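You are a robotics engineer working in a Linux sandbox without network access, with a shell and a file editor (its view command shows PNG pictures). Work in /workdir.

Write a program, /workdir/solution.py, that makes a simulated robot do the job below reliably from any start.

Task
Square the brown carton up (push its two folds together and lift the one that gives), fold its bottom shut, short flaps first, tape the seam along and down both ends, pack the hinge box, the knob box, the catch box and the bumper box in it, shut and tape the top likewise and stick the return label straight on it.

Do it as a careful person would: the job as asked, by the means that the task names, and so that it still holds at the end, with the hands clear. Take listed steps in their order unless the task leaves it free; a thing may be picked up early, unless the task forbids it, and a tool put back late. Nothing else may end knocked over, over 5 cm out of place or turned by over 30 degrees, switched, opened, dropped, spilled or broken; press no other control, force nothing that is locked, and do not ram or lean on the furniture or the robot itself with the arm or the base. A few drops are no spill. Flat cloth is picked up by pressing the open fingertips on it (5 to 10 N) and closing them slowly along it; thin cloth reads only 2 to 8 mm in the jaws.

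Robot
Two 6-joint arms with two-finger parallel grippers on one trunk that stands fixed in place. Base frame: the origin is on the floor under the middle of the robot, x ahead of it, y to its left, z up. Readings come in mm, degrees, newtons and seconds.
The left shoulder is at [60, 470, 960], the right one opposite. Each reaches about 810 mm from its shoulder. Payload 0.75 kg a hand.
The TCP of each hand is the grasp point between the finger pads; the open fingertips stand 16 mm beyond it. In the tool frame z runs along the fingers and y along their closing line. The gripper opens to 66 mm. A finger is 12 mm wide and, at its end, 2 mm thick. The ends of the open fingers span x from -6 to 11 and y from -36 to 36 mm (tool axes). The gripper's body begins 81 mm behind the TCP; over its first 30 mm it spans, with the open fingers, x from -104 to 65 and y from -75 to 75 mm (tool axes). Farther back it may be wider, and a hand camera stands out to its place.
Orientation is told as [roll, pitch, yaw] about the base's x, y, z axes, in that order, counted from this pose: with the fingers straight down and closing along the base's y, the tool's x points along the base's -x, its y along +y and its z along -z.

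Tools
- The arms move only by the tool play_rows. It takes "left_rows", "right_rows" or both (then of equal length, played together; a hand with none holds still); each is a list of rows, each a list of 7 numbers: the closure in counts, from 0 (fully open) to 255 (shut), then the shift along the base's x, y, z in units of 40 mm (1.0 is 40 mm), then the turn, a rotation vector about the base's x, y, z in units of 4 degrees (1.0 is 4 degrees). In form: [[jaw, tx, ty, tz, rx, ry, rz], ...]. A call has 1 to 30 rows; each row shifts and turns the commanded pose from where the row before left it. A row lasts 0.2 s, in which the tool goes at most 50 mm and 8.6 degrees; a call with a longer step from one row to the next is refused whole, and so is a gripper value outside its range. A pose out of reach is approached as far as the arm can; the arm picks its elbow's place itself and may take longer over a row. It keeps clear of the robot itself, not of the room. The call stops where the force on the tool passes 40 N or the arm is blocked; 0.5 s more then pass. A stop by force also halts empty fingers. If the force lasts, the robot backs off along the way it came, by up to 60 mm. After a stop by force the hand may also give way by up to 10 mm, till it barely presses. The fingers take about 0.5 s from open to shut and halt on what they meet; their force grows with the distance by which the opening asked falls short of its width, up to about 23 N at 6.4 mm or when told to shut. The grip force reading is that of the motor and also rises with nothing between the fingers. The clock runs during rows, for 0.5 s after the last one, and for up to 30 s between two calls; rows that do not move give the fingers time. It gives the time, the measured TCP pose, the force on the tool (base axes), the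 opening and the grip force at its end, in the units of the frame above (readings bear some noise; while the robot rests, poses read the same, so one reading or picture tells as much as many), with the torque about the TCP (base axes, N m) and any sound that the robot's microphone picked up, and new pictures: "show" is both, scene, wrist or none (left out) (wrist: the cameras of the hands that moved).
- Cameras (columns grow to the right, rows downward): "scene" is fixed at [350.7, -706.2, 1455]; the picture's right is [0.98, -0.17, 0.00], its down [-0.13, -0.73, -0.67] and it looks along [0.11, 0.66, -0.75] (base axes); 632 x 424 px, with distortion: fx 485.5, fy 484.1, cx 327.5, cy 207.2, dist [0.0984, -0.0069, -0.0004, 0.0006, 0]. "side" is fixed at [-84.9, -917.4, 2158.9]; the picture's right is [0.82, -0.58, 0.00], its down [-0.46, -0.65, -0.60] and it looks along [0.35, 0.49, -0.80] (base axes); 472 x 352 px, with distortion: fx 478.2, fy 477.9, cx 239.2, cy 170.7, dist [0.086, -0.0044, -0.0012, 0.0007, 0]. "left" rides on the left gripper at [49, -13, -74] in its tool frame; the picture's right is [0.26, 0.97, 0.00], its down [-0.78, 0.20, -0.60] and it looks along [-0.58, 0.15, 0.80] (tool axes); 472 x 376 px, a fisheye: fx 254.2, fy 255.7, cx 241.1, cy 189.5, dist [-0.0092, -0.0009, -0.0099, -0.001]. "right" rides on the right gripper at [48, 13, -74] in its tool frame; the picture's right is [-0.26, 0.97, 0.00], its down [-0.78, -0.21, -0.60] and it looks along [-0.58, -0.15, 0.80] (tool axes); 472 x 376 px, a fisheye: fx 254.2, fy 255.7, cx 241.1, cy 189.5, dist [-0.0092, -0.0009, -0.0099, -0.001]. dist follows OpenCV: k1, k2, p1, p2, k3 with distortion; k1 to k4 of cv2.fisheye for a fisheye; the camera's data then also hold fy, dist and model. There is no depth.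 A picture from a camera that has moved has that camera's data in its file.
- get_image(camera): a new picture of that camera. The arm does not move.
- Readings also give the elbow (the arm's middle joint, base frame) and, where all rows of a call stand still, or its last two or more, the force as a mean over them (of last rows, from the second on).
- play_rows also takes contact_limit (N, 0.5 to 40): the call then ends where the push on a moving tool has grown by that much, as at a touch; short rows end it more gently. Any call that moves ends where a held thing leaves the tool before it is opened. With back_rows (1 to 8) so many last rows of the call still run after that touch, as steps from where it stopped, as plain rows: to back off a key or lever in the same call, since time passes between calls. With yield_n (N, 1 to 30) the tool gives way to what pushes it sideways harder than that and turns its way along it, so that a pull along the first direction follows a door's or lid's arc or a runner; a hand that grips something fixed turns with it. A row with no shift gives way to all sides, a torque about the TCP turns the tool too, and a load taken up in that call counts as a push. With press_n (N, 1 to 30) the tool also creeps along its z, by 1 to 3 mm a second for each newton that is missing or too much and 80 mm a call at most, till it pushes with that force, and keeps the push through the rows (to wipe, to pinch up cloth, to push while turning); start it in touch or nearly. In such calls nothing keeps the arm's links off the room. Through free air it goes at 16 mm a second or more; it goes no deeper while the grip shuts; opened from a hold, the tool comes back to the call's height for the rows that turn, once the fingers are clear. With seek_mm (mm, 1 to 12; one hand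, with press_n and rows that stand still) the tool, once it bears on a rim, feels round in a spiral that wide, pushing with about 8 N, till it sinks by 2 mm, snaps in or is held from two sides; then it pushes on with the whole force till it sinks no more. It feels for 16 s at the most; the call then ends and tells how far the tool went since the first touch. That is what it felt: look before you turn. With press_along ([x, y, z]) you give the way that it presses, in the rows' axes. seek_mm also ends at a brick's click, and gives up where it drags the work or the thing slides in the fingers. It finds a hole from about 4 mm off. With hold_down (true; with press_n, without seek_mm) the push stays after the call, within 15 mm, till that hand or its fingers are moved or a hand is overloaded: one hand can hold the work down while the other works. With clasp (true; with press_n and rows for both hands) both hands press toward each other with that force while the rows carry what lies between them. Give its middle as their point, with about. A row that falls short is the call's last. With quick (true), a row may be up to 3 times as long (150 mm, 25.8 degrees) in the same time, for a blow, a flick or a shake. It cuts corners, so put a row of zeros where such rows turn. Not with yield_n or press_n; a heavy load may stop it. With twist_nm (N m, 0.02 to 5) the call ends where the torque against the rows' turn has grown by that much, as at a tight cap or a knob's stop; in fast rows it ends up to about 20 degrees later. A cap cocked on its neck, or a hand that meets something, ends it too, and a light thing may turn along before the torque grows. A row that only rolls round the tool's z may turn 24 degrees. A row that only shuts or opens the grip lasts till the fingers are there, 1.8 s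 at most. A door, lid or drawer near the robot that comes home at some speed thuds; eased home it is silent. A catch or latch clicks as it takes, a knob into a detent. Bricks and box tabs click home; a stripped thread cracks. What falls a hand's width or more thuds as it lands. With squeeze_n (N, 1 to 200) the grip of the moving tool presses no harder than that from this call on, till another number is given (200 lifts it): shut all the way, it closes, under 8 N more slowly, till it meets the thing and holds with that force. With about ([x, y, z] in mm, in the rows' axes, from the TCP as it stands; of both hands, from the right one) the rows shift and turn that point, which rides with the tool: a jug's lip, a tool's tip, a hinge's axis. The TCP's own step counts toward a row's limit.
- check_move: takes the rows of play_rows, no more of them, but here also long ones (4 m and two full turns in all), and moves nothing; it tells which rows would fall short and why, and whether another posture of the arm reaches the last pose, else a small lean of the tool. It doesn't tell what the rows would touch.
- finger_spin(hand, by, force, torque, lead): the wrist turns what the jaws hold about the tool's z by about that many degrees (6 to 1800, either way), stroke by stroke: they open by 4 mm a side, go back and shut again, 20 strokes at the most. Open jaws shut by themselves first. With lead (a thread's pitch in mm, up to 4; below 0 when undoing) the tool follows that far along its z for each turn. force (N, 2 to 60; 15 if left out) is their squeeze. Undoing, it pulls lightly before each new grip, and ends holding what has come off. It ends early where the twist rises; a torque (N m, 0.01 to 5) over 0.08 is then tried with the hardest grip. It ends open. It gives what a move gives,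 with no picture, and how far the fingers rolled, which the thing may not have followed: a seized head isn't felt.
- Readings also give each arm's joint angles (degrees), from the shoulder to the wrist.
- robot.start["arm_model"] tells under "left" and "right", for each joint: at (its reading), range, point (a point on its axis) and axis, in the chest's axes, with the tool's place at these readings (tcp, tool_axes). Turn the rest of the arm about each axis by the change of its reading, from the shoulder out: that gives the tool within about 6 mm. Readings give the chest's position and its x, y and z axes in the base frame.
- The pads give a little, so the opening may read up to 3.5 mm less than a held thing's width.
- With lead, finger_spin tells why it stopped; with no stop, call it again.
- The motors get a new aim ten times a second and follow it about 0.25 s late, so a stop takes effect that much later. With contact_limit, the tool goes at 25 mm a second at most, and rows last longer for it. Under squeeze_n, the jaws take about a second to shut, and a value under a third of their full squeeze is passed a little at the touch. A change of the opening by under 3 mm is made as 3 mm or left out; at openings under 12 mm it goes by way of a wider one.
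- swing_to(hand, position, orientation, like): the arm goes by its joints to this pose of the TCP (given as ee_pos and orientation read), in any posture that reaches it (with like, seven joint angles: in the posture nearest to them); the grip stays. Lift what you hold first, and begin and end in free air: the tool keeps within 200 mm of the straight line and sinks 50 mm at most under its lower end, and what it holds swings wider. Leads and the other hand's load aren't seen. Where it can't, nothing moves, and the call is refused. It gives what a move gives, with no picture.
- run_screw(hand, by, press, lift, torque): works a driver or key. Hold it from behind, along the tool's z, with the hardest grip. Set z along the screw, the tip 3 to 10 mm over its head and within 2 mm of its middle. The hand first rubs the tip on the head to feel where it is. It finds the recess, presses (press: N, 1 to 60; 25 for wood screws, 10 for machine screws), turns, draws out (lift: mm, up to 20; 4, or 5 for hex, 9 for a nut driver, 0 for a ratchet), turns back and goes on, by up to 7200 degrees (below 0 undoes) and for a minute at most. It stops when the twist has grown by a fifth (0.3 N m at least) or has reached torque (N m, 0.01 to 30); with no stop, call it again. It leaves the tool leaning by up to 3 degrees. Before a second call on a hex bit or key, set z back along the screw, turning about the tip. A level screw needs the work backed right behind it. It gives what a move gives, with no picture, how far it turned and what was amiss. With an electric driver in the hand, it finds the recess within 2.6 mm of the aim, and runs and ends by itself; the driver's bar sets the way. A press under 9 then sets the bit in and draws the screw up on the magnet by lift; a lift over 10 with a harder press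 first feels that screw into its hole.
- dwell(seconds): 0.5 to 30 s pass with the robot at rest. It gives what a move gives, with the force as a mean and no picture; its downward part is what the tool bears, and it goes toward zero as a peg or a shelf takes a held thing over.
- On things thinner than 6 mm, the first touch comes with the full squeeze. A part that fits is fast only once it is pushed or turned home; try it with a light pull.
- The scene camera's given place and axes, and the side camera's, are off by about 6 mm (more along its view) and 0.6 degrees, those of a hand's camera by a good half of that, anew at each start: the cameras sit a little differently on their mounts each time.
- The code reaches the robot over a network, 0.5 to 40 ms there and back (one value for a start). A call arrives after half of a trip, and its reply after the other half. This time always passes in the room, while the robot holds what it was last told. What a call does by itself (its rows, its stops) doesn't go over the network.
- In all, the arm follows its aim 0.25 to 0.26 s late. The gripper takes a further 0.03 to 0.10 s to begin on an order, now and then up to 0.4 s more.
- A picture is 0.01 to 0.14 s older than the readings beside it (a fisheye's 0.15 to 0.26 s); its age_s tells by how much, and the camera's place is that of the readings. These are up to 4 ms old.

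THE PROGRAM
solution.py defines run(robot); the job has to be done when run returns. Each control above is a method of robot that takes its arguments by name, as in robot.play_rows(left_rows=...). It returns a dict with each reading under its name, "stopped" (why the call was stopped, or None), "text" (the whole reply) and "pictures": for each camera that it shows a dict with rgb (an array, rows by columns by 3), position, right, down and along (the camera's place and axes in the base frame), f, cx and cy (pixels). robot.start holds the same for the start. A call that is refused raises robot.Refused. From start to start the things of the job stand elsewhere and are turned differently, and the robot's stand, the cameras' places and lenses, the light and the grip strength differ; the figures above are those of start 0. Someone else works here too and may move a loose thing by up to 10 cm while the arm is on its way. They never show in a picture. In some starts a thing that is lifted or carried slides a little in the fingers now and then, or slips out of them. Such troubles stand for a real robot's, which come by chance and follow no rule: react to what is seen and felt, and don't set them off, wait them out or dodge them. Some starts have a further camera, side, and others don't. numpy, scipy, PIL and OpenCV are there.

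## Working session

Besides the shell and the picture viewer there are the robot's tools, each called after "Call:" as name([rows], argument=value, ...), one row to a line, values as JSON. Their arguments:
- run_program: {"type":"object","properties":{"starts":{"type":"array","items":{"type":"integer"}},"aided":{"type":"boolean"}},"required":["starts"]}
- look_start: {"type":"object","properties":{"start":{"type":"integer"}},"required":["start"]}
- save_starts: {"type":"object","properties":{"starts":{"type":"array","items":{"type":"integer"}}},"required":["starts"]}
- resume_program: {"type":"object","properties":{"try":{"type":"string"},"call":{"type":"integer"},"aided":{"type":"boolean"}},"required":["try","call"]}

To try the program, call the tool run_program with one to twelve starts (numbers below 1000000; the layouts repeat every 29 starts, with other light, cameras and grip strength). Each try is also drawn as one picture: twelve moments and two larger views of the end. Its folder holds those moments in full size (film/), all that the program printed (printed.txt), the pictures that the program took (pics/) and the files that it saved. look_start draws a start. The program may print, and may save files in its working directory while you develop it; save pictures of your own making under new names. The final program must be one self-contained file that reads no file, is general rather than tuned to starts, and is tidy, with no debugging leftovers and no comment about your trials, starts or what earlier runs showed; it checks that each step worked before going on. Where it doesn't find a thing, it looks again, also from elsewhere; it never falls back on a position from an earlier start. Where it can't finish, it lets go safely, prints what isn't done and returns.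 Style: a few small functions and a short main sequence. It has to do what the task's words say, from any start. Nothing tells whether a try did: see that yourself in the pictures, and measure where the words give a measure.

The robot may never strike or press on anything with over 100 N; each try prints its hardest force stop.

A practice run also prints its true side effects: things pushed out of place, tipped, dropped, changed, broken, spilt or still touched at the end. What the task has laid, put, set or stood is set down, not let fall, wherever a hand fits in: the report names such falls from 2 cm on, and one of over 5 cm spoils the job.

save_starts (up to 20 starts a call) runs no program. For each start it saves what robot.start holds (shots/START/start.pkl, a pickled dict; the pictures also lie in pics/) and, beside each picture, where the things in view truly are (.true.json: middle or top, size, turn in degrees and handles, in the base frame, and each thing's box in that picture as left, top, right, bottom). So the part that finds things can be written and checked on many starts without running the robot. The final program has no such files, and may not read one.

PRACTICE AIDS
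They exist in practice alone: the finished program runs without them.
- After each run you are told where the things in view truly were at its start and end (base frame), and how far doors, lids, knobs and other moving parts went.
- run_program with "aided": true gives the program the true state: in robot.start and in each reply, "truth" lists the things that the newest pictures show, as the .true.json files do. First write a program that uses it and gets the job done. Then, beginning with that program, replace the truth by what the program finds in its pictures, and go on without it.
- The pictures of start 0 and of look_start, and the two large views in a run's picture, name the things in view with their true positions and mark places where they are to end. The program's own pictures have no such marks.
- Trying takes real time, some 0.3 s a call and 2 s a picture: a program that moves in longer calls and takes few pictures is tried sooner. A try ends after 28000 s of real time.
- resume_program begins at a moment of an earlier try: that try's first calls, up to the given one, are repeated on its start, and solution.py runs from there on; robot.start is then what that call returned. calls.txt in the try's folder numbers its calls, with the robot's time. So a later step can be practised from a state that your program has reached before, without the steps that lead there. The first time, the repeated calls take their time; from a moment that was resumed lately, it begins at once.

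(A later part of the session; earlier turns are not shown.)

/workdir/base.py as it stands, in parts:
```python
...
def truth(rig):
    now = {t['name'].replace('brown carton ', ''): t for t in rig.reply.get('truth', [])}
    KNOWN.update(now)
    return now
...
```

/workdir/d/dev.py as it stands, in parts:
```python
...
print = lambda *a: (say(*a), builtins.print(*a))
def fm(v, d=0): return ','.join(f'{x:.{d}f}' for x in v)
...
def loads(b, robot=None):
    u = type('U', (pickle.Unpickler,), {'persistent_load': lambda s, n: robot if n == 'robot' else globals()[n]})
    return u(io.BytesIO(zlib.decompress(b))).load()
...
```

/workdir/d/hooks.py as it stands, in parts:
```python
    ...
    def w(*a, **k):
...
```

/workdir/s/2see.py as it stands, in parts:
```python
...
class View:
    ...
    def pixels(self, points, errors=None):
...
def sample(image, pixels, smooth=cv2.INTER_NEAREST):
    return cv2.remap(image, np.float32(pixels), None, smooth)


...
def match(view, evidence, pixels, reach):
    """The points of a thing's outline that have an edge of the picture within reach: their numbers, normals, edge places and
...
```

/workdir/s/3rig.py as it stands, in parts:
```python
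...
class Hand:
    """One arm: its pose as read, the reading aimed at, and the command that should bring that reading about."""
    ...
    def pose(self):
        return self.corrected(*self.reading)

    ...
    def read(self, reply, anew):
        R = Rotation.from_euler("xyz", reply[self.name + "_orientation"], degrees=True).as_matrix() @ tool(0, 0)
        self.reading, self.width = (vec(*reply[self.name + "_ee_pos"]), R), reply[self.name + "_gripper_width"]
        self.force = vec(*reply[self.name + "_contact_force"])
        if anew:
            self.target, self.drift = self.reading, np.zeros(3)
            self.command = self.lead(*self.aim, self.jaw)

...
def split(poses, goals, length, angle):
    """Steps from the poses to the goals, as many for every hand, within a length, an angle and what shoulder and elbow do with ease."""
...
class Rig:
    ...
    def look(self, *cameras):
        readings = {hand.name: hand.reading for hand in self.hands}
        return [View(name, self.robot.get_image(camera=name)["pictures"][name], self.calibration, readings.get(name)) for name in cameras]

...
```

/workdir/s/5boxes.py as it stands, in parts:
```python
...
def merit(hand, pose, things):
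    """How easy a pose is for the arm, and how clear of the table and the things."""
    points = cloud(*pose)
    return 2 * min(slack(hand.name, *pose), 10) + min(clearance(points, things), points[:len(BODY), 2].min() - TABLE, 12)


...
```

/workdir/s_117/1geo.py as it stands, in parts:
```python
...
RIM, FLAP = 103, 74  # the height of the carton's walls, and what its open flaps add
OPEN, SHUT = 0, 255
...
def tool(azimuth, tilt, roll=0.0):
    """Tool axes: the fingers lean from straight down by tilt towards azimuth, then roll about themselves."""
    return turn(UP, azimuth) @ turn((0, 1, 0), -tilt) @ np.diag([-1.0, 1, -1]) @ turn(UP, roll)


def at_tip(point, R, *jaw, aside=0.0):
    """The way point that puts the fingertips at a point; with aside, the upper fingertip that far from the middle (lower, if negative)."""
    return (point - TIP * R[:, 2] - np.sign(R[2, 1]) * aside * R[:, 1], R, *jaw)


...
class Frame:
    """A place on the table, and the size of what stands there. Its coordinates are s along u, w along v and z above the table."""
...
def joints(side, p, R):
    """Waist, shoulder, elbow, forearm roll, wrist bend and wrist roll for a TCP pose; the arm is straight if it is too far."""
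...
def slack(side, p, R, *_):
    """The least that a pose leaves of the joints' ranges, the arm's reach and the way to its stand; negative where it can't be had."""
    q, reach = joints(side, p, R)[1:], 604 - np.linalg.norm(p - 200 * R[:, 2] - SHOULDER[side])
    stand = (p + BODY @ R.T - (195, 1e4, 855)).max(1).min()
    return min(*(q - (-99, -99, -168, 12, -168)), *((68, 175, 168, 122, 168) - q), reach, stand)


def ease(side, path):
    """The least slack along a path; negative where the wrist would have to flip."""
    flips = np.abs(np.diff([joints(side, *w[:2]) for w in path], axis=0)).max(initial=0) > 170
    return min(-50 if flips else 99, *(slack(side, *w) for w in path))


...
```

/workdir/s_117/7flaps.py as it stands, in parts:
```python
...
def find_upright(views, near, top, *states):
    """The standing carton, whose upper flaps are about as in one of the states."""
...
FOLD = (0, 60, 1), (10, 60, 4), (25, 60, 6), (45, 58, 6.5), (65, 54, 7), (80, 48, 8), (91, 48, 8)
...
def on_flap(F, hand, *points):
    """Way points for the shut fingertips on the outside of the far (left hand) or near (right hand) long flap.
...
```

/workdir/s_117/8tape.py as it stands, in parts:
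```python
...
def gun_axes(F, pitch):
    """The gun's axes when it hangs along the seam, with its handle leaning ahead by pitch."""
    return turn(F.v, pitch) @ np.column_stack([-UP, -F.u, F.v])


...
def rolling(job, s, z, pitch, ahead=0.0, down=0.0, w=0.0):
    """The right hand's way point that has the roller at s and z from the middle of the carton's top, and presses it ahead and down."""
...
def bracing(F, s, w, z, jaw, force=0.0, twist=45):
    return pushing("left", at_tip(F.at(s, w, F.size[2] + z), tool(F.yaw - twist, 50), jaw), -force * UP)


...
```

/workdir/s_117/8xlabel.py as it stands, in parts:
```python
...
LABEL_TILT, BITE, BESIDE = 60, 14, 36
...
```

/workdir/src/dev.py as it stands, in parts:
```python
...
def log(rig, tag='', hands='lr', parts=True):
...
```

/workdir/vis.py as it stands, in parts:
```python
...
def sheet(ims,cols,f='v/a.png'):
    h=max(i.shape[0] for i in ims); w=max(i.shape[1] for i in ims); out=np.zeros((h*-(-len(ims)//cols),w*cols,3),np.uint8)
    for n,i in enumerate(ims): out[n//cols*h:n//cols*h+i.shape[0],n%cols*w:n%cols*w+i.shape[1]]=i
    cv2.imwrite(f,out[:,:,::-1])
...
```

View /workdir/v/a.png

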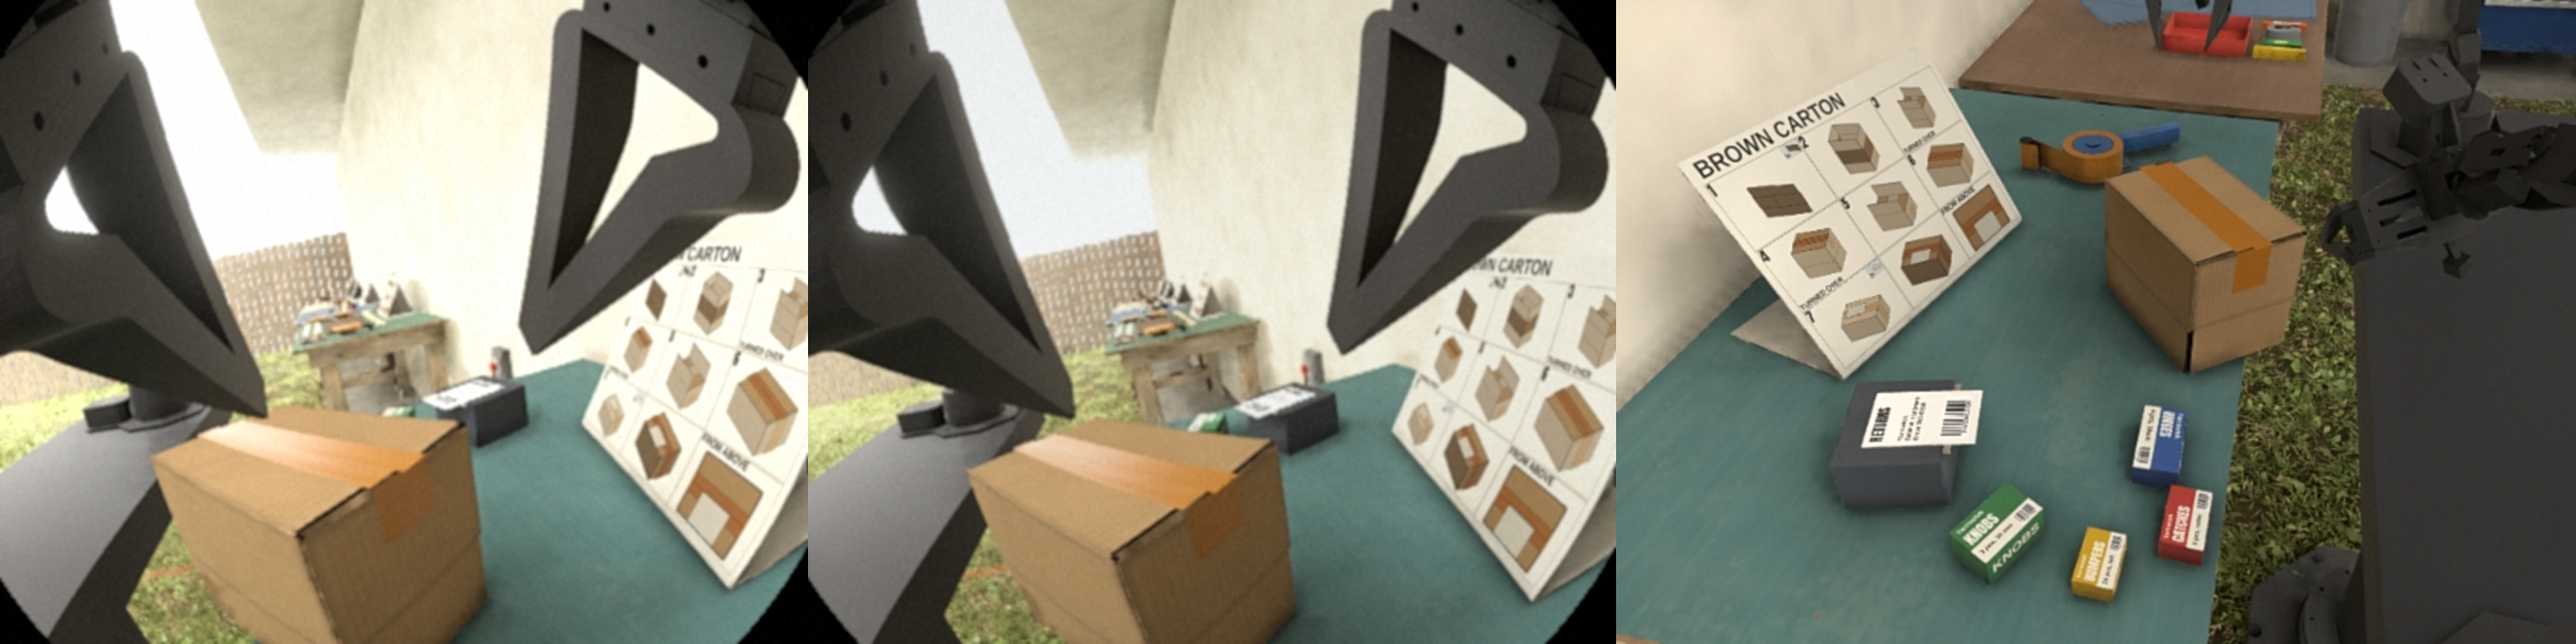

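```bash
cd /workdir; cat > t_sp.py <<'E'
from vis import *
class J: pass
def poses(x,y,yaw,top,a=43,pitch=73):
    job=J(); F=job.carton=Frame(x,y,yaw,(227,157,top)); R=tool(yaw+90,a); G=R.T@gun_axes(F,0); job.held=G@(252,-33,0),G
    S=lambda side,*P:min(slack(side,*p) for p in P)
    high=RIM+FLAP-top
    out={'Lw':S('right',rolling(job,-145,-50,-12),rolling(job,-126,-38,-12,9),rolling(job,-126,-8,-12,9),rolling(job,-165,high,-5,0,0,-130),rolling(job,-160,high-20,-10),rolling(job,-126,26,-5)),
     'Rw':S('right',rolling(job,138,-10,pitch),rolling(job,142,-44,pitch),rolling(job,126,-49,pitch,-7)),
     'b1':S('left',bracing(F,60,0,70,OPEN,0,30),bracing(F,60,0,5,OPEN,12)),
     'b2':S('left',bracing(F,40,70,25,SHUT,0,55),bracing(F,0,58,20,SHUT,0,55),bracing(F,0,58,55,SHUT,0,55)),
     'lf':S('left',*on_flap(F,H['left'],(-68,66),(-22,66),*FOLD,(25,95))),'rf':S('right',*on_flap(F,H['right'],(-22,66),*FOLD,(25,95)))}
    for h,end in (('left',-1),('right',1)):
        ax=max((tool(F.yaw + 90 + 90 * end, 20, roll) for roll in (90, -90)), key=lambda R: -abs(joints(h, F.at(110 * end, 0, top), R)[5]))
        at=lambda inwards,up,width=66: at_tip(F.at(end * (109 - inwards), 0, top - 4 + up), ax, 0, aside=width / 2)
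        out['s'+h[0]]=S(h,at(-35,55),at(37,41),at(45,-15),at(21,-48,24))
    return out
H={n:Hand(n,None) for n in ('left','right')}
if __name__=='__main__':
  for top in (177,103):
    for yaw in (-45,-50,-55,-60):
        for x in (380,410):
            for y in (-50,-80,-110):
                o=poses(x,y,yaw,top); print(top,yaw,x,y,' '.join(f'{k}={v:3.0f}' for k,v in o.items()),' Rw82=%.0f'%poses(x,y,yaw,top,pitch=82)['Rw'])
E
python3 t_sp.py; for r in runs/114_start* runs/117_start*; do python3 - $r <<'E'
import sys,glob
from vis import *
f=sorted(glob.glob(sys.argv[1]+'/ck_*.bin'),key=lambda f:int(f.split('_')[-1][:-4]))
if len(f)>12:
    j=loads(open(f[11],'rb').read())[0]
    print(sys.argv[1][5:],j.spot and j.spot.pose.tolist(),j.table[...,0].min(),end=' | ')
E
done
```

```text
177 -45 380 -50 Lw= -1 Rw=  8 b1= 23 b2= 25 lf= 31 rf= 11 sl= 31 sr= 16  Rw82=-4
177 -45 380 -80 Lw= 24 Rw=  6 b1= 18 b2= 20 lf= 31 rf=  9 sl= 34 sr= 23  Rw82=-9
177 -45 380 -110 Lw= 42 Rw=  4 b1=  9 b2= 10 lf= 26 rf=  7 sl= 34 sr= 24  Rw82=-10
177 -45 410 -50 Lw= -4 Rw=-18 b1= 18 b2= 18 lf= 30 rf= 12 sl= 32 sr= -9  Rw82=-28
177 -45 410 -80 Lw= 20 Rw=-21 b1= 11 b2=  7 lf= 26 rf= 10 sl= 36 sr=  2  Rw82=-31
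177 -45 410 -110 Lw= 41 Rw=-25 b1= -7 b2=-12 lf= 20 rf=  8 sl= 31 sr= 12  Rw82=-36
177 -50 380 -50 Lw=-22 Rw= 20 b1= 21 b2= 20 lf= 31 rf= 14 sl= 30 sr= 27  Rw82=11
177 -50 380 -80 Lw=  3 Rw= 18 b1= 14 b2= 11 lf= 27 rf= 11 sl= 33 sr= 28  Rw82=10
177 -50 380 -110 Lw= 28 Rw= 17 b1=  3 b2= -8 lf= 22 rf=  9 sl= 34 sr= 29  Rw82=8
177 -50 410 -50 Lw=-25 Rw= 11 b1= 15 b2=  6 lf= 25 rf= 14 sl= 31 sr= 10  Rw82=1
177 -50 410 -80 Lw= -0 Rw= 10 b1=  6 b2=-11 lf= 20 rf= 11 sl= 34 sr= 21  Rw82=-1
177 -50 410 -110 Lw= 25 Rw=  7 b1=-16 b2=-30 lf=  7 rf=  9 sl= 32 sr= 24  Rw82=-5
177 -55 380 -50 Lw=-43 Rw= 28 b1= 18 b2= 12 lf= 25 rf= 17 sl= 29 sr= 32  Rw82=19
177 -55 380 -80 Lw=-18 Rw= 27 b1= 11 b2= -7 lf= 20 rf= 14 sl= 32 sr= 33  Rw82=18
177 -55 380 -110 Lw=  8 Rw= 25 b1= -8 b2=-26 lf= 11 rf= 12 sl= 35 sr= 34  Rw82=17
177 -55 410 -50 Lw=-47 Rw= 22 b1= 11 b2=-12 lf= 17 rf= 16 sl= 31 sr= 27  Rw82=13
177 -55 410 -80 Lw=-21 Rw= 21 b1= -5 b2=-30 lf=  4 rf= 14 sl= 34 sr= 28  Rw82=12
177 -55 410 -110 Lw=  4 Rw= 19 b1=-27 b2=-48 lf=-12 rf= 11 sl= 32 sr= 29  Rw82=10
177 -60 380 -50 Lw=-64 Rw= 35 b1= 15 b2= -6 lf= 18 rf= 21 sl= 29 sr= 35  Rw82=26
177 -60 380 -80 Lw=-38 Rw= 34 b1=  5 b2=-25 lf=  5 rf= 18 sl= 32 sr= 38  Rw82=25
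177 -60 380 -110 Lw=-13 Rw= 32 b1=-18 b2=-45 lf=-12 rf= 16 sl= 35 sr= 38  Rw82=24
177 -60 410 -50 Lw=-68 Rw= 30 b1=  6 b2=-30 lf= -3 rf= 20 sl= 31 sr= 31  Rw82=22
177 -60 410 -80 Lw=-42 Rw= 29 b1=-16 b2=-48 lf=-19 rf= 17 sl= 34 sr= 33  Rw82=20
177 -60 410 -110 Lw=-17 Rw= 27 b1=-38 b2=-67 lf=-35 rf= 14 sl= 32 sr= 34  Rw82=19
103 -45 380 -50 Lw= -0 Rw=  1 b1= 16 b2= 20 lf= 24 rf= -1 sl= 15 sr= 20  Rw82=-17
103 -45 380 -80 Lw= 25 Rw=  0 b1= 12 b2= 15 lf= 25 rf= -4 sl= 15 sr= 24  Rw82=-17
103 -45 380 -110 Lw= 45 Rw= -2 b1=  5 b2=  9 lf= 21 rf= -7 sl= 15 sr= 26  Rw82=-16
103 -45 410 -50 Lw= -3 Rw=-15 b1= 13 b2= 14 lf= 25 rf= -0 sl= 22 sr= 11  Rw82=-33
103 -45 410 -80 Lw= 22 Rw=-18 b1=  6 b2=  8 lf= 21 rf= -3 sl= 26 sr= 18  Rw82=-36
103 -45 410 -110 Lw= 43 Rw=-22 b1= -5 b2= -5 lf= 16 rf= -6 sl= 25 sr= 21  Rw82=-41
103 -50 380 -50 Lw=-21 Rw= 12 b1= 15 b2= 15 lf= 25 rf=  3 sl= 15 sr= 23  Rw82=2
103 -50 380 -80 Lw=  4 Rw= 11 b1= 10 b2= 10 lf= 22 rf=  0 sl= 15 sr= 26  Rw82=1
103 -50 380 -110 Lw= 29 Rw= 10 b1=  1 b2=  0 lf= 18 rf= -3 sl= 15 sr= 29  Rw82=-1
103 -50 410 -50 Lw=-24 Rw=  5 b1= 10 b2=  8 lf= 20 rf=  3 sl= 20 sr= 18  Rw82=-8
103 -50 410 -80 Lw=  1 Rw=  3 b1=  3 b2= -4 lf= 16 rf= -1 sl= 24 sr= 21  Rw82=-11
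103 -50 410 -110 Lw= 25 Rw=  1 b1=-10 b2=-20 lf= 11 rf= -4 sl= 25 sr= 24  Rw82=-17
103 -55 380 -50 Lw=-42 Rw= 20 b1= 13 b2= 10 lf= 20 rf=  7 sl= 15 sr= 26  Rw82=10
103 -55 380 -80 Lw=-16 Rw= 19 b1=  6 b2=  1 lf= 16 rf=  4 sl= 15 sr= 29  Rw82=9
103 -55 380 -110 Lw=  9 Rw= 18 b1= -6 b2=-16 lf= 11 rf=  2 sl= 15 sr= 31  Rw82=8
103 -55 410 -50 Lw=-45 Rw= 15 b1=  7 b2= -5 lf= 14 rf=  6 sl= 20 sr= 21  Rw82=5
103 -55 410 -80 Lw=-20 Rw= 14 b1= -3 b2=-20 lf=  9 rf=  3 sl= 24 sr= 24  Rw82=3
103 -55 410 -110 Lw=  5 Rw= 12 b1=-19 b2=-39 lf= -2 rf=  0 sl= 26 sr= 27  Rw82=1
103 -60 380 -50 Lw=-63 Rw= 26 b1= 10 b2=  2 lf= 15 rf= 12 sl= 18 sr= 29  Rw82=16
103 -60 380 -80 Lw=-37 Rw= 25 b1=  2 b2=-15 lf=  9 rf=  9 sl= 21 sr= 31  Rw82=15
103 -60 380 -110 Lw=-11 Rw= 24 b1=-11 b2=-35 lf= -1 rf=  6 sl= 19 sr= 33  Rw82=14
103 -60 410 -50 Lw=-66 Rw= 22 b1=  3 b2=-20 lf=  5 rf= 10 sl= 20 sr= 24  Rw82=12
103 -60 410 -80 Lw=-41 Rw= 21 b1=-10 b2=-38 lf= -8 rf=  7 sl= 24 sr= 27  Rw82=11
103 -60 410 -110 Lw=-15 Rw= 19 b1=-30 b2=-57 lf=-25 rf=  4 sl= 26 sr= 29  Rw82=10
114_start12 [380.0, -75.0, -50.0] 260.0 | 114_start13 [380.0, -75.0, -50.0] 265.0 | 114_start15 [380.0, -75.0, -50.0] 265.0 | 114_start16 None 215.0 | 114_start17 [380.0, -75.0, -50.0] 260.0 | 114_start18 [380.0, -75.0, -50.0] 265.0 | 114_start19 [405.0, -75.0, -50.0] 315.0 | 114_start20 [410.0, -75.0, -50.0] 320.0 | 114_start21 [380.0, -75.0, -50.0] 270.0 | 114_start22 [380.0, -75.0, -50.0] 215.0 | 117_start24 [380.0, -75.0, -50.0] 260.0 | 117_start25 [400.0, -75.0, -50.0] 310.0 | 117_start26 [380.0, -75.0, -50.0] 205.0 | 117_start29 [395.0, -75.0, -50.0] 305.0 | 117_start30 [380.0, -75.0, -50.0] 265.0 | 117_start32 [380.0, -75.0, -50.0] 270.0 | 117_start33 [380.0, -75.0, -50.0] 265.0 | 117_start34 [380.0, -75.0, -50.0] 255.0 | 117_start35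 [395.0, -75.0, -50.0] 305.0 | 117_start39 [380.0, -75.0, -50.0] 265.0 | 
```

```bash
cd /workdir; cat > t_rw.py <<'E'
import glob,re,json
for D in sorted(glob.glob('runs/11[347]_start*')):
    try: G={d['call']:d for d in map(json.loads,open(D+'/truth.jsonl'))}
    except: continue
    pre=None;row=None
    for l in open(D+'/log.txt'):
        m=re.match(r' +([-0-9,]+) (\S*) rd (\S+) #(\d+) tr (\S+) (p\S+ s\S+ y\S+) h (\S+) g (\S+) a(-?\d+) F (\S+) w(\d+)',l)
        if m:
            if m[1]=='138,-10,73': pre=m
            if m[1].startswith('126,-22,73') and pre:
                c=int(pre[4]); g=next(G[k]['right_grasp_force'] for k in range(c,0,-1) if k in G and 'right_grasp_force' in G[k])
                row=f"{D[5:]:12} grip{g:5.1f} a{pre[9]} g {pre[8]:11} pre {pre[5]:12} tack {m[5]:12} {m[6]:12} dh {int(m[7].split(',')[1])-int(pre[7].split(',')[1]):4} w{m[11]} F {m[10]:9}"
            if m[1].startswith('126,-49,73') and row: row+=f" end {m[5]:12}"
        elif l.startswith('   tape') and row: print(row,l.split('|')[-1].strip()); row=None
E
python3 t_rw.py | sort -k2,3
```

```text
113_start2   grip 32.2 a50 g 250,-32,-4  pre 137,1,-5     tack 126,-1,-19   p74 s-0 y2   dh  -19 w22 F 1,-6,-2   end 126,-2,-49   20,23,25,21
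114_start12  grip 20.1 a45 g 258,-30,-4  pre 134,2,-8     tack 127,-10,-43  p68 s8 y8    dh  -44 w26 F 6,0,-1    end 128,-10,-74  24,25,29,28
114_start17  grip 20.1 a50 g 250,-37,1   pre 139,0,-13    tack 127,-8,-41   p69 s5 y8    dh  -35 w25 F -1,-4,-1  end 127,-8,-71   35,35,35,35
117_start29  grip 20.2 a46 g 250,-34,-1  pre 139,-2,-7    tack 127,-12,-37  p68 s8 y7    dh  -43 w26 F 5,2,-2    end 127,-12,-69  33,36,34,38
117_start32  grip 20.4 a51 g 256,-33,-0  pre 137,2,-13    tack 127,-8,-42   p68 s4 y7    dh  -38 w25 F -1,-4,-1  end 127,-10,-74  38,39,38,39
114_start12  grip 20.7 a45 g 257,-31,-6  pre 133,3,-10    tack 128,-12,-42  p67 s7 y9    dh  -43 w26 F -0,-5,-2  end 129,-11,-73  35,38,39,36
117_start35  grip 20.8 a48 g 251,-31,5   pre 138,-3,-11   tack 127,-17,-41  p68 s7 y8    dh  -41 w26 F 5,-0,-2   end 128,-18,-71  29,33,31,8
117_start35  grip 20.9 a49 g 249,-31,6   pre 133,-6,-9    tack 127,-20,-45  p67 s8 y8    dh  -47 w26 F 6,0,-2    end 128,-21,-76  31,29,33,2
114_start18  grip 21.3 a50 g 252,-32,-0  pre 137,-6,-8    tack 127,-12,-36  p70 s4 y3    dh  -37 w25 F 6,-0,-2   end 128,-12,-67  24,24,26,25
114_start17  grip 22.3 a49 g 249,-37,1   pre 139,-2,-11   tack 127,-10,-40  p69 s5 y4    dh  -37 w25 F 5,0,-2    end 127,-11,-72  30,30,32,33
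114_start13  grip 23.2 a44 g 258,-32,-6  pre 138,5,-14    tack 126,-2,-37   p70 s4 y5    dh  -30 w24 F 2,-4,-2   end 127,-1,-68   39,40,39,37
114_start18  grip 23.3 a54 g 253,-32,1   pre 139,2,-7     tack 128,-15,-44  p67 s4 y9    dh  -47 w26 F 2,-3,-1   end 128,-17,-75  30,33,33,33
117_start32  grip 23.4 a47 g 257,-32,-1  pre 136,-1,-11   tack 127,-2,-37   p70 s3 y1    dh  -34 w24 F 5,1,-2    end 126,-5,-67   33,35,35,36
117_start24  grip 24.4 a47 g 258,-34,-1  pre 143,-2,-9    tack 126,-2,-22   p73 s-1 y0   dh  -22 w23 F 0,-5,-2   end 126,-3,-53   30,31,31,31
114_start13  grip 24.7 a41 g 258,-32,-7  pre 137,-2,-12   tack 126,-2,-34   p72 s2 y0    dh  -27 w24 F 7,0,-2    end 126,-3,-65   30,31,34,34
117_start30  grip 24.7 a41 g 259,-29,2   pre 132,13,-8    tack 126,8,-30    p71 s2 y-0   dh  -30 w24 F 7,1,-1    end 127,8,-60    28,28,34,41
117_start30  grip 24.9 a43 g 258,-29,2   pre 135,11,-8    tack 126,6,-27    p70 s2 y2    dh  -29 w24 F 7,-1,-2   end 126,5,-56    41,40,42,41
117_start26  grip 25.5 a40 g 259,-30,4   pre 139,7,-13    tack 125,8,-32    p72 s1 y0    dh  -23 w24 F -2,-6,-2  end 125,11,-58   32,33,32,34
117_start26  grip 25.6 a39 g 259,-31,2   pre 138,11,-12   tack 125,5,-27    p71 s2 y0    dh  -25 w24 F 7,1,-2    end 126,7,-57    19,20,21,24
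117_start25  grip 25.8 a47 g 255,-34,3   pre 139,8,-12    tack 126,3,-31    p71 s-0 y2   dh  -30 w24 F 2,-5,-0   end 126,3,-61    37,36,40,35
117_start24  grip 26.2 a48 g 264,-34,0   pre 140,-5,-7    tack 126,-5,-22   p73 s-1 y-0  dh  -26 w23 F 7,-1,-1   end 125,-5,-52   20,24,25,27
114_start22  grip 26.4 a47 g 254,-30,-5  pre 137,-4,-5    tack 126,-8,-21   p72 s0 y0    dh  -27 w24 F 8,-0,-0   end 126,-9,-50   23,24,24,27
114_start21  grip 27.3 a44 g 264,-32,-8  pre 136,1,-10    tack 126,1,-29    p70 s2 y1    dh  -31 w24 F 7,1,-2    end 126,-3,-61   20,22,24,22
114_start21  grip 27.8 a43 g 258,-32,-9  pre 137,0,-8     tack 126,1,-24    p73 s-1 y2   dh  -24 w23 F 6,-1,-2   end 126,3,-53    27,29,30,30
117_start25  grip 28.0 a50 g 253,-33,2   pre 137,1,-10    tack 127,-1,-28   p73 s-1 y-1  dh  -26 w23 F 7,-0,-1   end 126,0,-58    28,29,28,33
114_start15  grip 28.5 a53 g 260,-38,5   pre 139,-6,-13   tack 126,-7,-27   p73 s-1 y3   dh  -27 w23 F 1,-4,-2   end 126,-7,-59   26,28,29,29
114_start15  grip 30.2 a48 g 257,-39,5   pre 139,-6,-16   tack 125,0,-27    p73 s-2 y-3  dh  -23 w23 F 8,1,-2    end 125,-0,-58   23,23,26,24
117_start39  grip 31.5 a49 g 259,-26,-5  pre 134,-3,-5    tack 125,-3,-24   p73 s-1 y-0  dh  -26 w23 F 7,1,-1    end 126,-1,-56   32,33,33,35
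117_start34  grip 31.6 a48 g 250,-33,-9  pre 140,-8,-6    tack 92,-11,13    p80 s-2 y3   dh   -2 w22 F 0,1,-1    end 86,-12,14    26,1,-1,-2
117_start33  grip 31.8 a51 g 251,-35,3   pre 135,3,-12    tack 126,-0,-32   p71 s-0 y2   dh  -29 w23 F 3,-4,-2   end 126,0,-63    33,34,37,36
117_start34  grip 31.8 a46 g 251,-33,-9  pre 140,-2,-8    tack 126,-5,-16   p74 s-1 y2   dh  -16 w22 F 1,-5,-1   end 125,-3,-47   30,31,27,32
117_start34  grip 31.9 a51 g 251,-32,-8  pre 140,-9,-6    tack 90,-9,12     p80 s-2 y3   dh   -3 w22 F 1,1,-2    end 87,-10,13    24,2,-0,1
114_start16  grip 32.1 a46 g 253,-30,-8  pre 137,3,-4     tack 126,3,-24    p72 s-0 y3   dh  -28 w23 F 0,-5,-1   end 125,5,-50    29,33,28,29
117_start39  grip 32.1 a46 g 261,-26,-5  pre 135,9,-8     tack 125,4,-24    p73 s1 y0    dh  -22 w23 F 0,-6,-2   end 126,2,-54    41,37,39,39
117_start34  grip 32.4 a46 g 250,-32,-9  pre 146,-8,-6    tack 96,-10,13    p81 s-2 y3   dh   -1 w22 F 1,1,-1    end 91,-10,13    24,3,-1,2
114_start16  grip 32.6 a47 g 252,-30,-5  pre 135,-7,-8    tack 126,-10,-26  p73 s-1 y-0  dh  -24 w23 F 9,-1,-1   end 126,-9,-56   23,22,26,25
117_start34  grip 32.6 a46 g 249,-33,-9  pre 139,-8,-9    tack 125,-6,-19   p73 s-1 y-2  dh  -22 w23 F 8,-0,-1   end 125,-6,-49   24,26,26,28
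114_start19  grip 32.7 a47 g 253,-32,-6  pre 137,-8,-8    tack 126,-3,-18   p74 s-1 y-1  dh  -21 w23 F 8,0,-2    end 125,-3,-49   17,21,23,25
117_start33  grip 32.7 a53 g 251,-36,5   pre 133,1,-11    tack 125,1,-32    p72 s0 y-1   dh  -27 w23 F 8,-1,-1   end 126,0,-63    21,24,26,27
114_start19  grip 33.3 a50 g 252,-31,-7  pre 136,-4,-6    tack 126,-7,-16   p73 s0 y2    dh  -22 w23 F -0,-6,-2  end 126,-4,-47   28,29,28,28
```

```bash
cd /workdir; cat > t_leg.py <<'E'
from vis import *
import re
cv2.setNumThreads(1)
ims=[]
for r in sys.argv[1:]:
    D='runs/'+r
    calls=[d['call'] for d in map(json.loads,open(D+'/truth.jsonl')) if d['fn']=='get_image' and d['cam']=='right' and d['where'][0].startswith('taped') and d['where'][1].startswith('tape:') and int(d['where'][1][5:])>10]
    for c in calls:
        f=[f for k in range(c,c+3) for f in glob.glob(f'{D}/find_{k}_*.bin')]
        name,a,k,T=loads(open(f[0],'rb').read()); views=a[0]; F=find_upright(*a) or a[1]; top=a[2]
        row=[]
        for v,end in zip(views,(-1,1)):
            P=np.array([[F.at(end*113.5,w*end,top-z) for w in range(-60,61)] for z in range(-5,85)])
            im=np.uint8(np.clip(sample(v.rgb,v.pixels(P),cv2.INTER_LINEAR),0,255)); im=np.uint8(np.clip(im*(150/np.median(im[...,0])),0,255)); im[5::10,:4]=255; im[5::10,-4:]=255; im[:,60][::6]=0
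            row.append(im)
        im=cv2.resize(np.hstack(row),None,fx=1.5,fy=1.5); cv2.putText(im,f'{r[:3]}_{r[9:]} #{c}',(100,128),0,0.5,(255,255,255),1); ims.append(im)
sheet(ims,5)
E
python3 t_leg.py 114_start12 114_start17 114_start18 117_start29 117_start32 117_start35 114_start13 117_start24 117_start30 117_start26 117_start39 117_start33 114_start19
```

```text
(no output)
```

View /workdir/v/a.png

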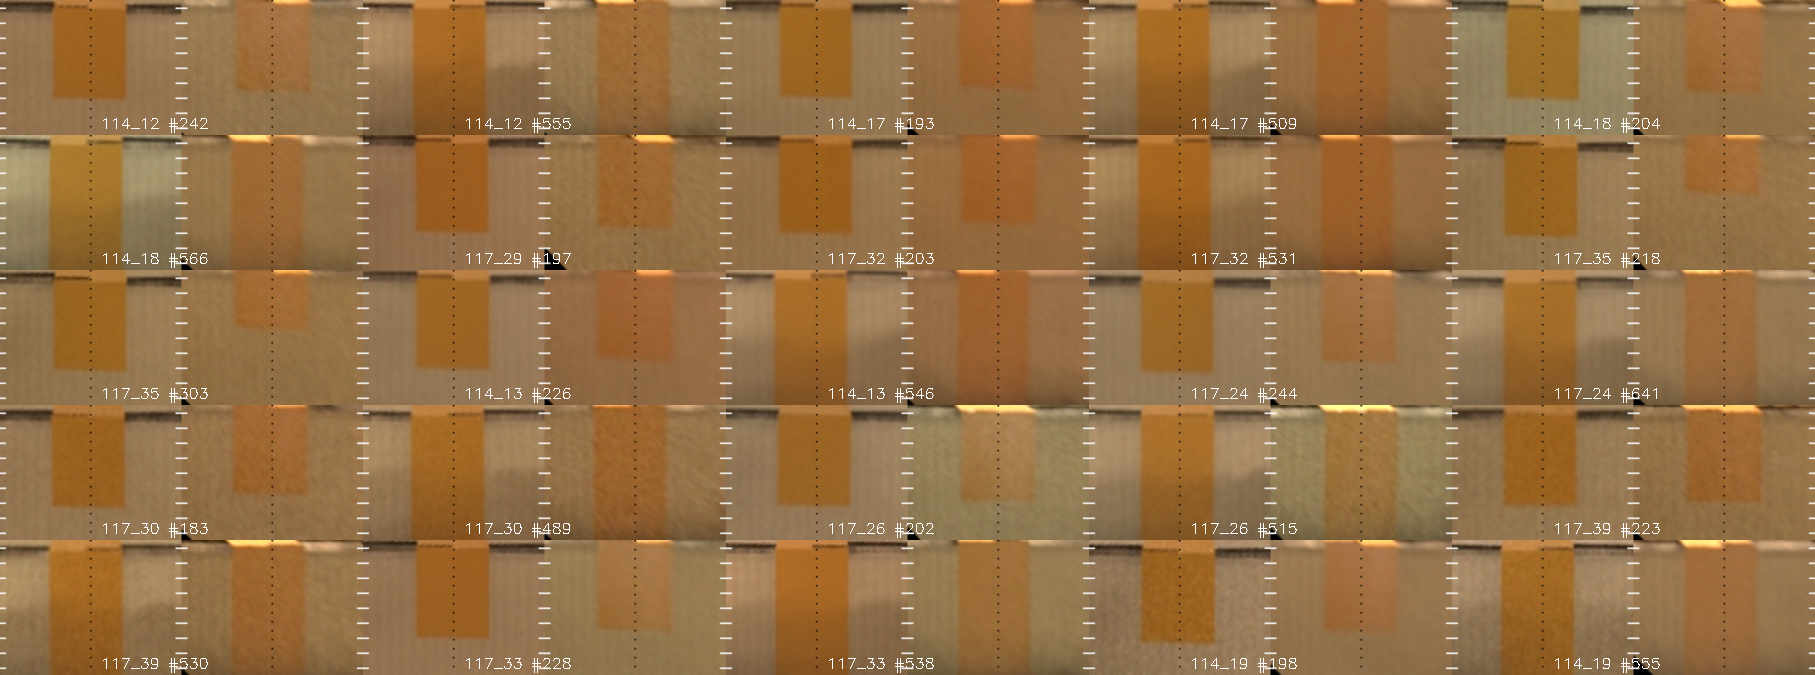

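```bash
cd /workdir; cat > t_lb.py <<'E'
from vis import *
exec(open('s/8xlabel.py').read())
for r in sorted(glob.glob('runs/11[47]_start*')):
    L=open(r+'/log.txt').read()
    import re
    m=re.findall(r'\[take_label\] #(\d+)',L)
    if not m: continue
    job=loads(open(f'{r}/ck_{m[-1]}.bin','rb').read())[0]; hand=job.left; F=job.carton
    at=lambda roll,w=0,z=0: at_tip(job.feeder.at(0, w - 72, 75 + z), tool(job.feeder.yaw + 90, LABEL_TILT, roll), 0)
    held = lambda s, z,roll: at_tip(F.at(s, BESIDE, RIM + z), tool(F.yaw, LABEL_TILT, roll))
    print(r[5:],job.feeder.pose.round(),F.pose.round(),*[f"| r{roll} m{merit(hand,at(roll),[F]):.0f} sl{slack('left',*at(roll)):.0f} q6 {joints('left',*at(roll)[:2])[5]:.0f} lay {ease('left',[held(s,z,roll) for s,z in ((-15,110),(-15,68),(-42,12),(-130,70))]):.0f}" for roll in (90,-90)])
for yaw in (-50,-44,-38):
  for x,y in ((400,-190),(380,-190),(420,-190)):
    F=Frame(x,y,yaw)
    for tilt in (60,52):
      held = lambda s, z,roll: at_tip(F.at(s, BESIDE, RIM + z), tool(F.yaw, tilt, roll))
      print(x,y,yaw,tilt,[[joints('left',*held(s,z,roll))[3:].round().astype(int).tolist() for s,z in ((-15,110),(-42,12),(-130,70))] for roll in (90,-90)][0], 'clasp',[int(slack(side,*at_tip(F.at(end*158,0,88+up),tool(F.yaw+90+75*end,41,35*end)))) for side,end in (('left',-1),('right',1)) for up in (0,70)])
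E
python3 t_lb.py
```

```text
114_start12 [ 640.  143. -104.] [ 401. -192.  -50.] | r90 m32 sl16 q6 -56 lay 0 | r-90 m32 sl16 q6 124 lay -50
114_start13 [ 558.  187. -112.] [ 400. -193.  -50.] | r90 m29 sl8 q6 -80 lay 1 | r-90 m29 sl8 q6 100 lay -50
114_start15 [544. 325. -93.] [ 400. -191.  -50.] | r90 m32 sl21 q6 -80 lay 1 | r-90 m32 sl21 q6 100 lay -50
114_start16 [ 545.   29. -102.] [ 400. -191.  -49.] | r90 m32 sl26 q6 -38 lay 1 | r-90 m32 sl26 q6 142 lay -50
114_start17 [ 587.  243. -124.] [ 401. -192.  -49.] | r90 m32 sl17 q6 -104 lay 2 | r-90 m32 sl17 q6 76 lay -50
114_start18 [622. 232. -92.] [ 400. -192.  -49.] | r90 m32 sl24 q6 -59 lay 2 | r-90 m32 sl24 q6 121 lay -50
114_start19 [ 640.  171. -100.] [ 403. -194.  -50.] | r90 m32 sl18 q6 -56 lay 1 | r-90 m32 sl18 q6 124 lay -50
114_start21 [595. 133. -92.] [ 401. -192.  -50.] | r90 m32 sl28 q6 -43 lay 1 | r-90 m32 sl28 q6 137 lay -50
117_start24 [590. 141. -64.] [ 400. -192.  -49.] | r90 m32 sl13 q6 -26 lay 2 | r-90 m32 sl13 q6 154 lay -50
117_start25 [ 596.   61. -120.] [ 400. -190.  -50.] | r90 m32 sl12 q6 -70 lay 1 | r-90 m32 sl12 q6 110 lay -50
117_start26 [571.  91. -62.] [ 400. -192.  -49.] | r90 m20 sl4 q6 -19 lay 2 | r-90 m20 sl4 q6 161 lay -50
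117_start30 [589. 156. -90.] [ 401. -192.  -50.] | r90 m32 sl30 q6 -47 lay 1 | r-90 m32 sl30 q6 133 lay -50
117_start32 [586. 158. -90.] [ 400. -192.  -49.] | r90 m32 sl31 q6 -47 lay 1 | r-90 m32 sl31 q6 133 lay -50
117_start33 [577. 152. -88.] [ 400. -190.  -49.] | r90 m32 sl30 q6 -45 lay 1 | r-90 m32 sl30 q6 135 lay -50
117_start34 [543.  53. -89.] [ 401. -191.  -49.] | r90 m24 sl22 q6 -33 lay 2 | r-90 m32 sl21 q6 147 lay -50
117_start39 [ 535.  145. -111.] [ 402. -198.  -49.] | r90 m32 sl24 q6 -73 lay 2 | r-90 m32 sl24 q6 107 lay -50
400 -190 -50 60 [[38, 20, 47], [97, 13, -15], [111, 16, -31]] clasp [2, 27, 26, 32]
400 -190 -50 52 [[20, 33, 65], [42, 16, 40], [60, 15, 21]] clasp [2, 27, 26, 32]
380 -190 -50 60 [[45, 20, 39], [101, 15, -20], [110, 18, -31]] clasp [-5, 28, 29, 36]
380 -190 -50 52 [[23, 31, 60], [49, 17, 32], [65, 17, 14]] clasp [-5, 28, 29, 36]
420 -190 -50 60 [[31, 20, 54], [91, 11, -8], [112, 14, -30]] clasp [14, 26, 22, 28]
420 -190 -50 52 [[16, 34, 69], [35, 17, 49], [54, 14, 28]] clasp [14, 26, 22, 28]
400 -190 -44 60 [[49, 25, 33], [89, 20, -11], [96, 24, -22]] clasp [-5, 34, 21, 27]
400 -190 -44 52 [[29, 36, 52], [52, 22, 26], [64, 23, 11]] clasp [-5, 34, 21, 27]
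380 -190 -44 60 [[53, 26, 27], [91, 22, -15], [96, 26, -23]] clasp [-5, 35, 25, 31]
380 -190 -44 52 [[32, 36, 48], [56, 23, 20], [66, 25, 7]] clasp [-5, 35, 25, 31]
420 -190 -44 60 [[44, 25, 39], [85, 18, -6], [97, 22, -20]] clasp [2, 33, 17, 22]
420 -190 -44 52 [[26, 38, 57], [47, 22, 32], [61, 22, 15]] clasp [2, 33, 17, 22]
400 -190 -38 60 [[54, 32, 24], [82, 27, -9], [87, 32, -17]] clasp [-5, 30, 15, 21]
400 -190 -38 52 [[35, 42, 43], [55, 29, 18], [63, 31, 6]] clasp [-5, 30, 15, 21]
380 -190 -38 60 [[57, 33, 20], [84, 29, -12], [87, 34, -19]] clasp [-5, 30, 20, 25]
380 -190 -38 52 [[38, 41, 39], [58, 30, 14], [65, 33, 3]] clasp [-5, 30, 20, 25]
420 -190 -38 60 [[51, 32, 29], [80, 26, -5], [87, 30, -16]] clasp [-5, 29, 10, 14]
420 -190 -38 52 [[32, 43, 47], [52, 29, 23], [62, 30, 9]] clasp [-5, 29, 10, 14]
```

```bash
cd /workdir; cat > t_pl.py <<'E'
from vis import *
import re
for r in sorted(glob.glob('runs/11[47]_start*')):
    L=open(r+'/log.txt').read(); out=[]
    calls=[json.loads(l) for l in open(r+'/truth.jsonl')]
    carries=[d['call'] for d in calls if d['where'] and d['where'][0]=='carry_carton:4' and 'line_up' in d['where'][1]]
    last=0
    for c in map(int,re.findall(r'\[take_gun\] #(\d+)',L)):
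        job=loads(open(f'{r}/ck_{c}.bin','rb').read())[0]; F,S=job.carton,job.spot
        out.append(f"{'*'*sum(max(last,c-32)<k<c for k in carries)}{fm(F.pose-S.pose)}={max(np.linalg.norm(F.at(s,0,0)-S.at(s,0,0)) for s in (-150,350)):.0f}"); last=c
    print(r[5:],len(carries),*out)
E
python3 t_pl.py
```

```text
114_start12 3 3,-5,2=12 4,-4,2=12 *1,-3,0=4
114_start13 3 -7,-3,2=13 *2,-3,-0=4
114_start14 0
114_start15 17 4,3,-2=10 *1,-2,-1=6 2,-1,-1=5
114_start16 3 10,2,-1=13 *1,-1,-1=3
114_start17 2 5,2,-0=6 15,5,2=27
114_start18 2 3,3,0=7 5,1,0=6 5,1,0=6
114_start19 6 -6,-5,0=9 *3,-4,1=7
114_start20 22
114_start21 3 2,-1,1=5 *3,-0,-0=4
114_start22 23 10,2,0=11
114_start23 0
117_start24 2 -9,-0,1=11 -8,-1,1=10 4,-2,1=10 5,-4,2=13
117_start25 2 5,-4,1=7 5,-6,1=10 4,-2,2=13 1,1,2=11 4,-3,2=13
117_start26 2 -9,-3,2=15 5,-3,1=8
117_start27 0
117_start28 0
117_start29 1 0,1,0=2 13,2,4=33 13,2,4=34 12,1,4=36 3,9,2=19
117_start30 2 -3,-6,2=12 4,-2,2=11
117_start32 2 -1,-4,1=6 3,-1,0=5
117_start33 2 4,5,1=11 2,4,1=11
117_start34 3 -12,-7,1=16 -10,-8,2=18 -10,-9,2=18 *1,-1,-0=2 2,-3,1=5
117_start35 1 -1,2,-0=3 1,-2,1=3 0,-2,1=3 -1,-8,3=15
117_start39 2 -5,-4,0=7 6,-9,-0=11
```

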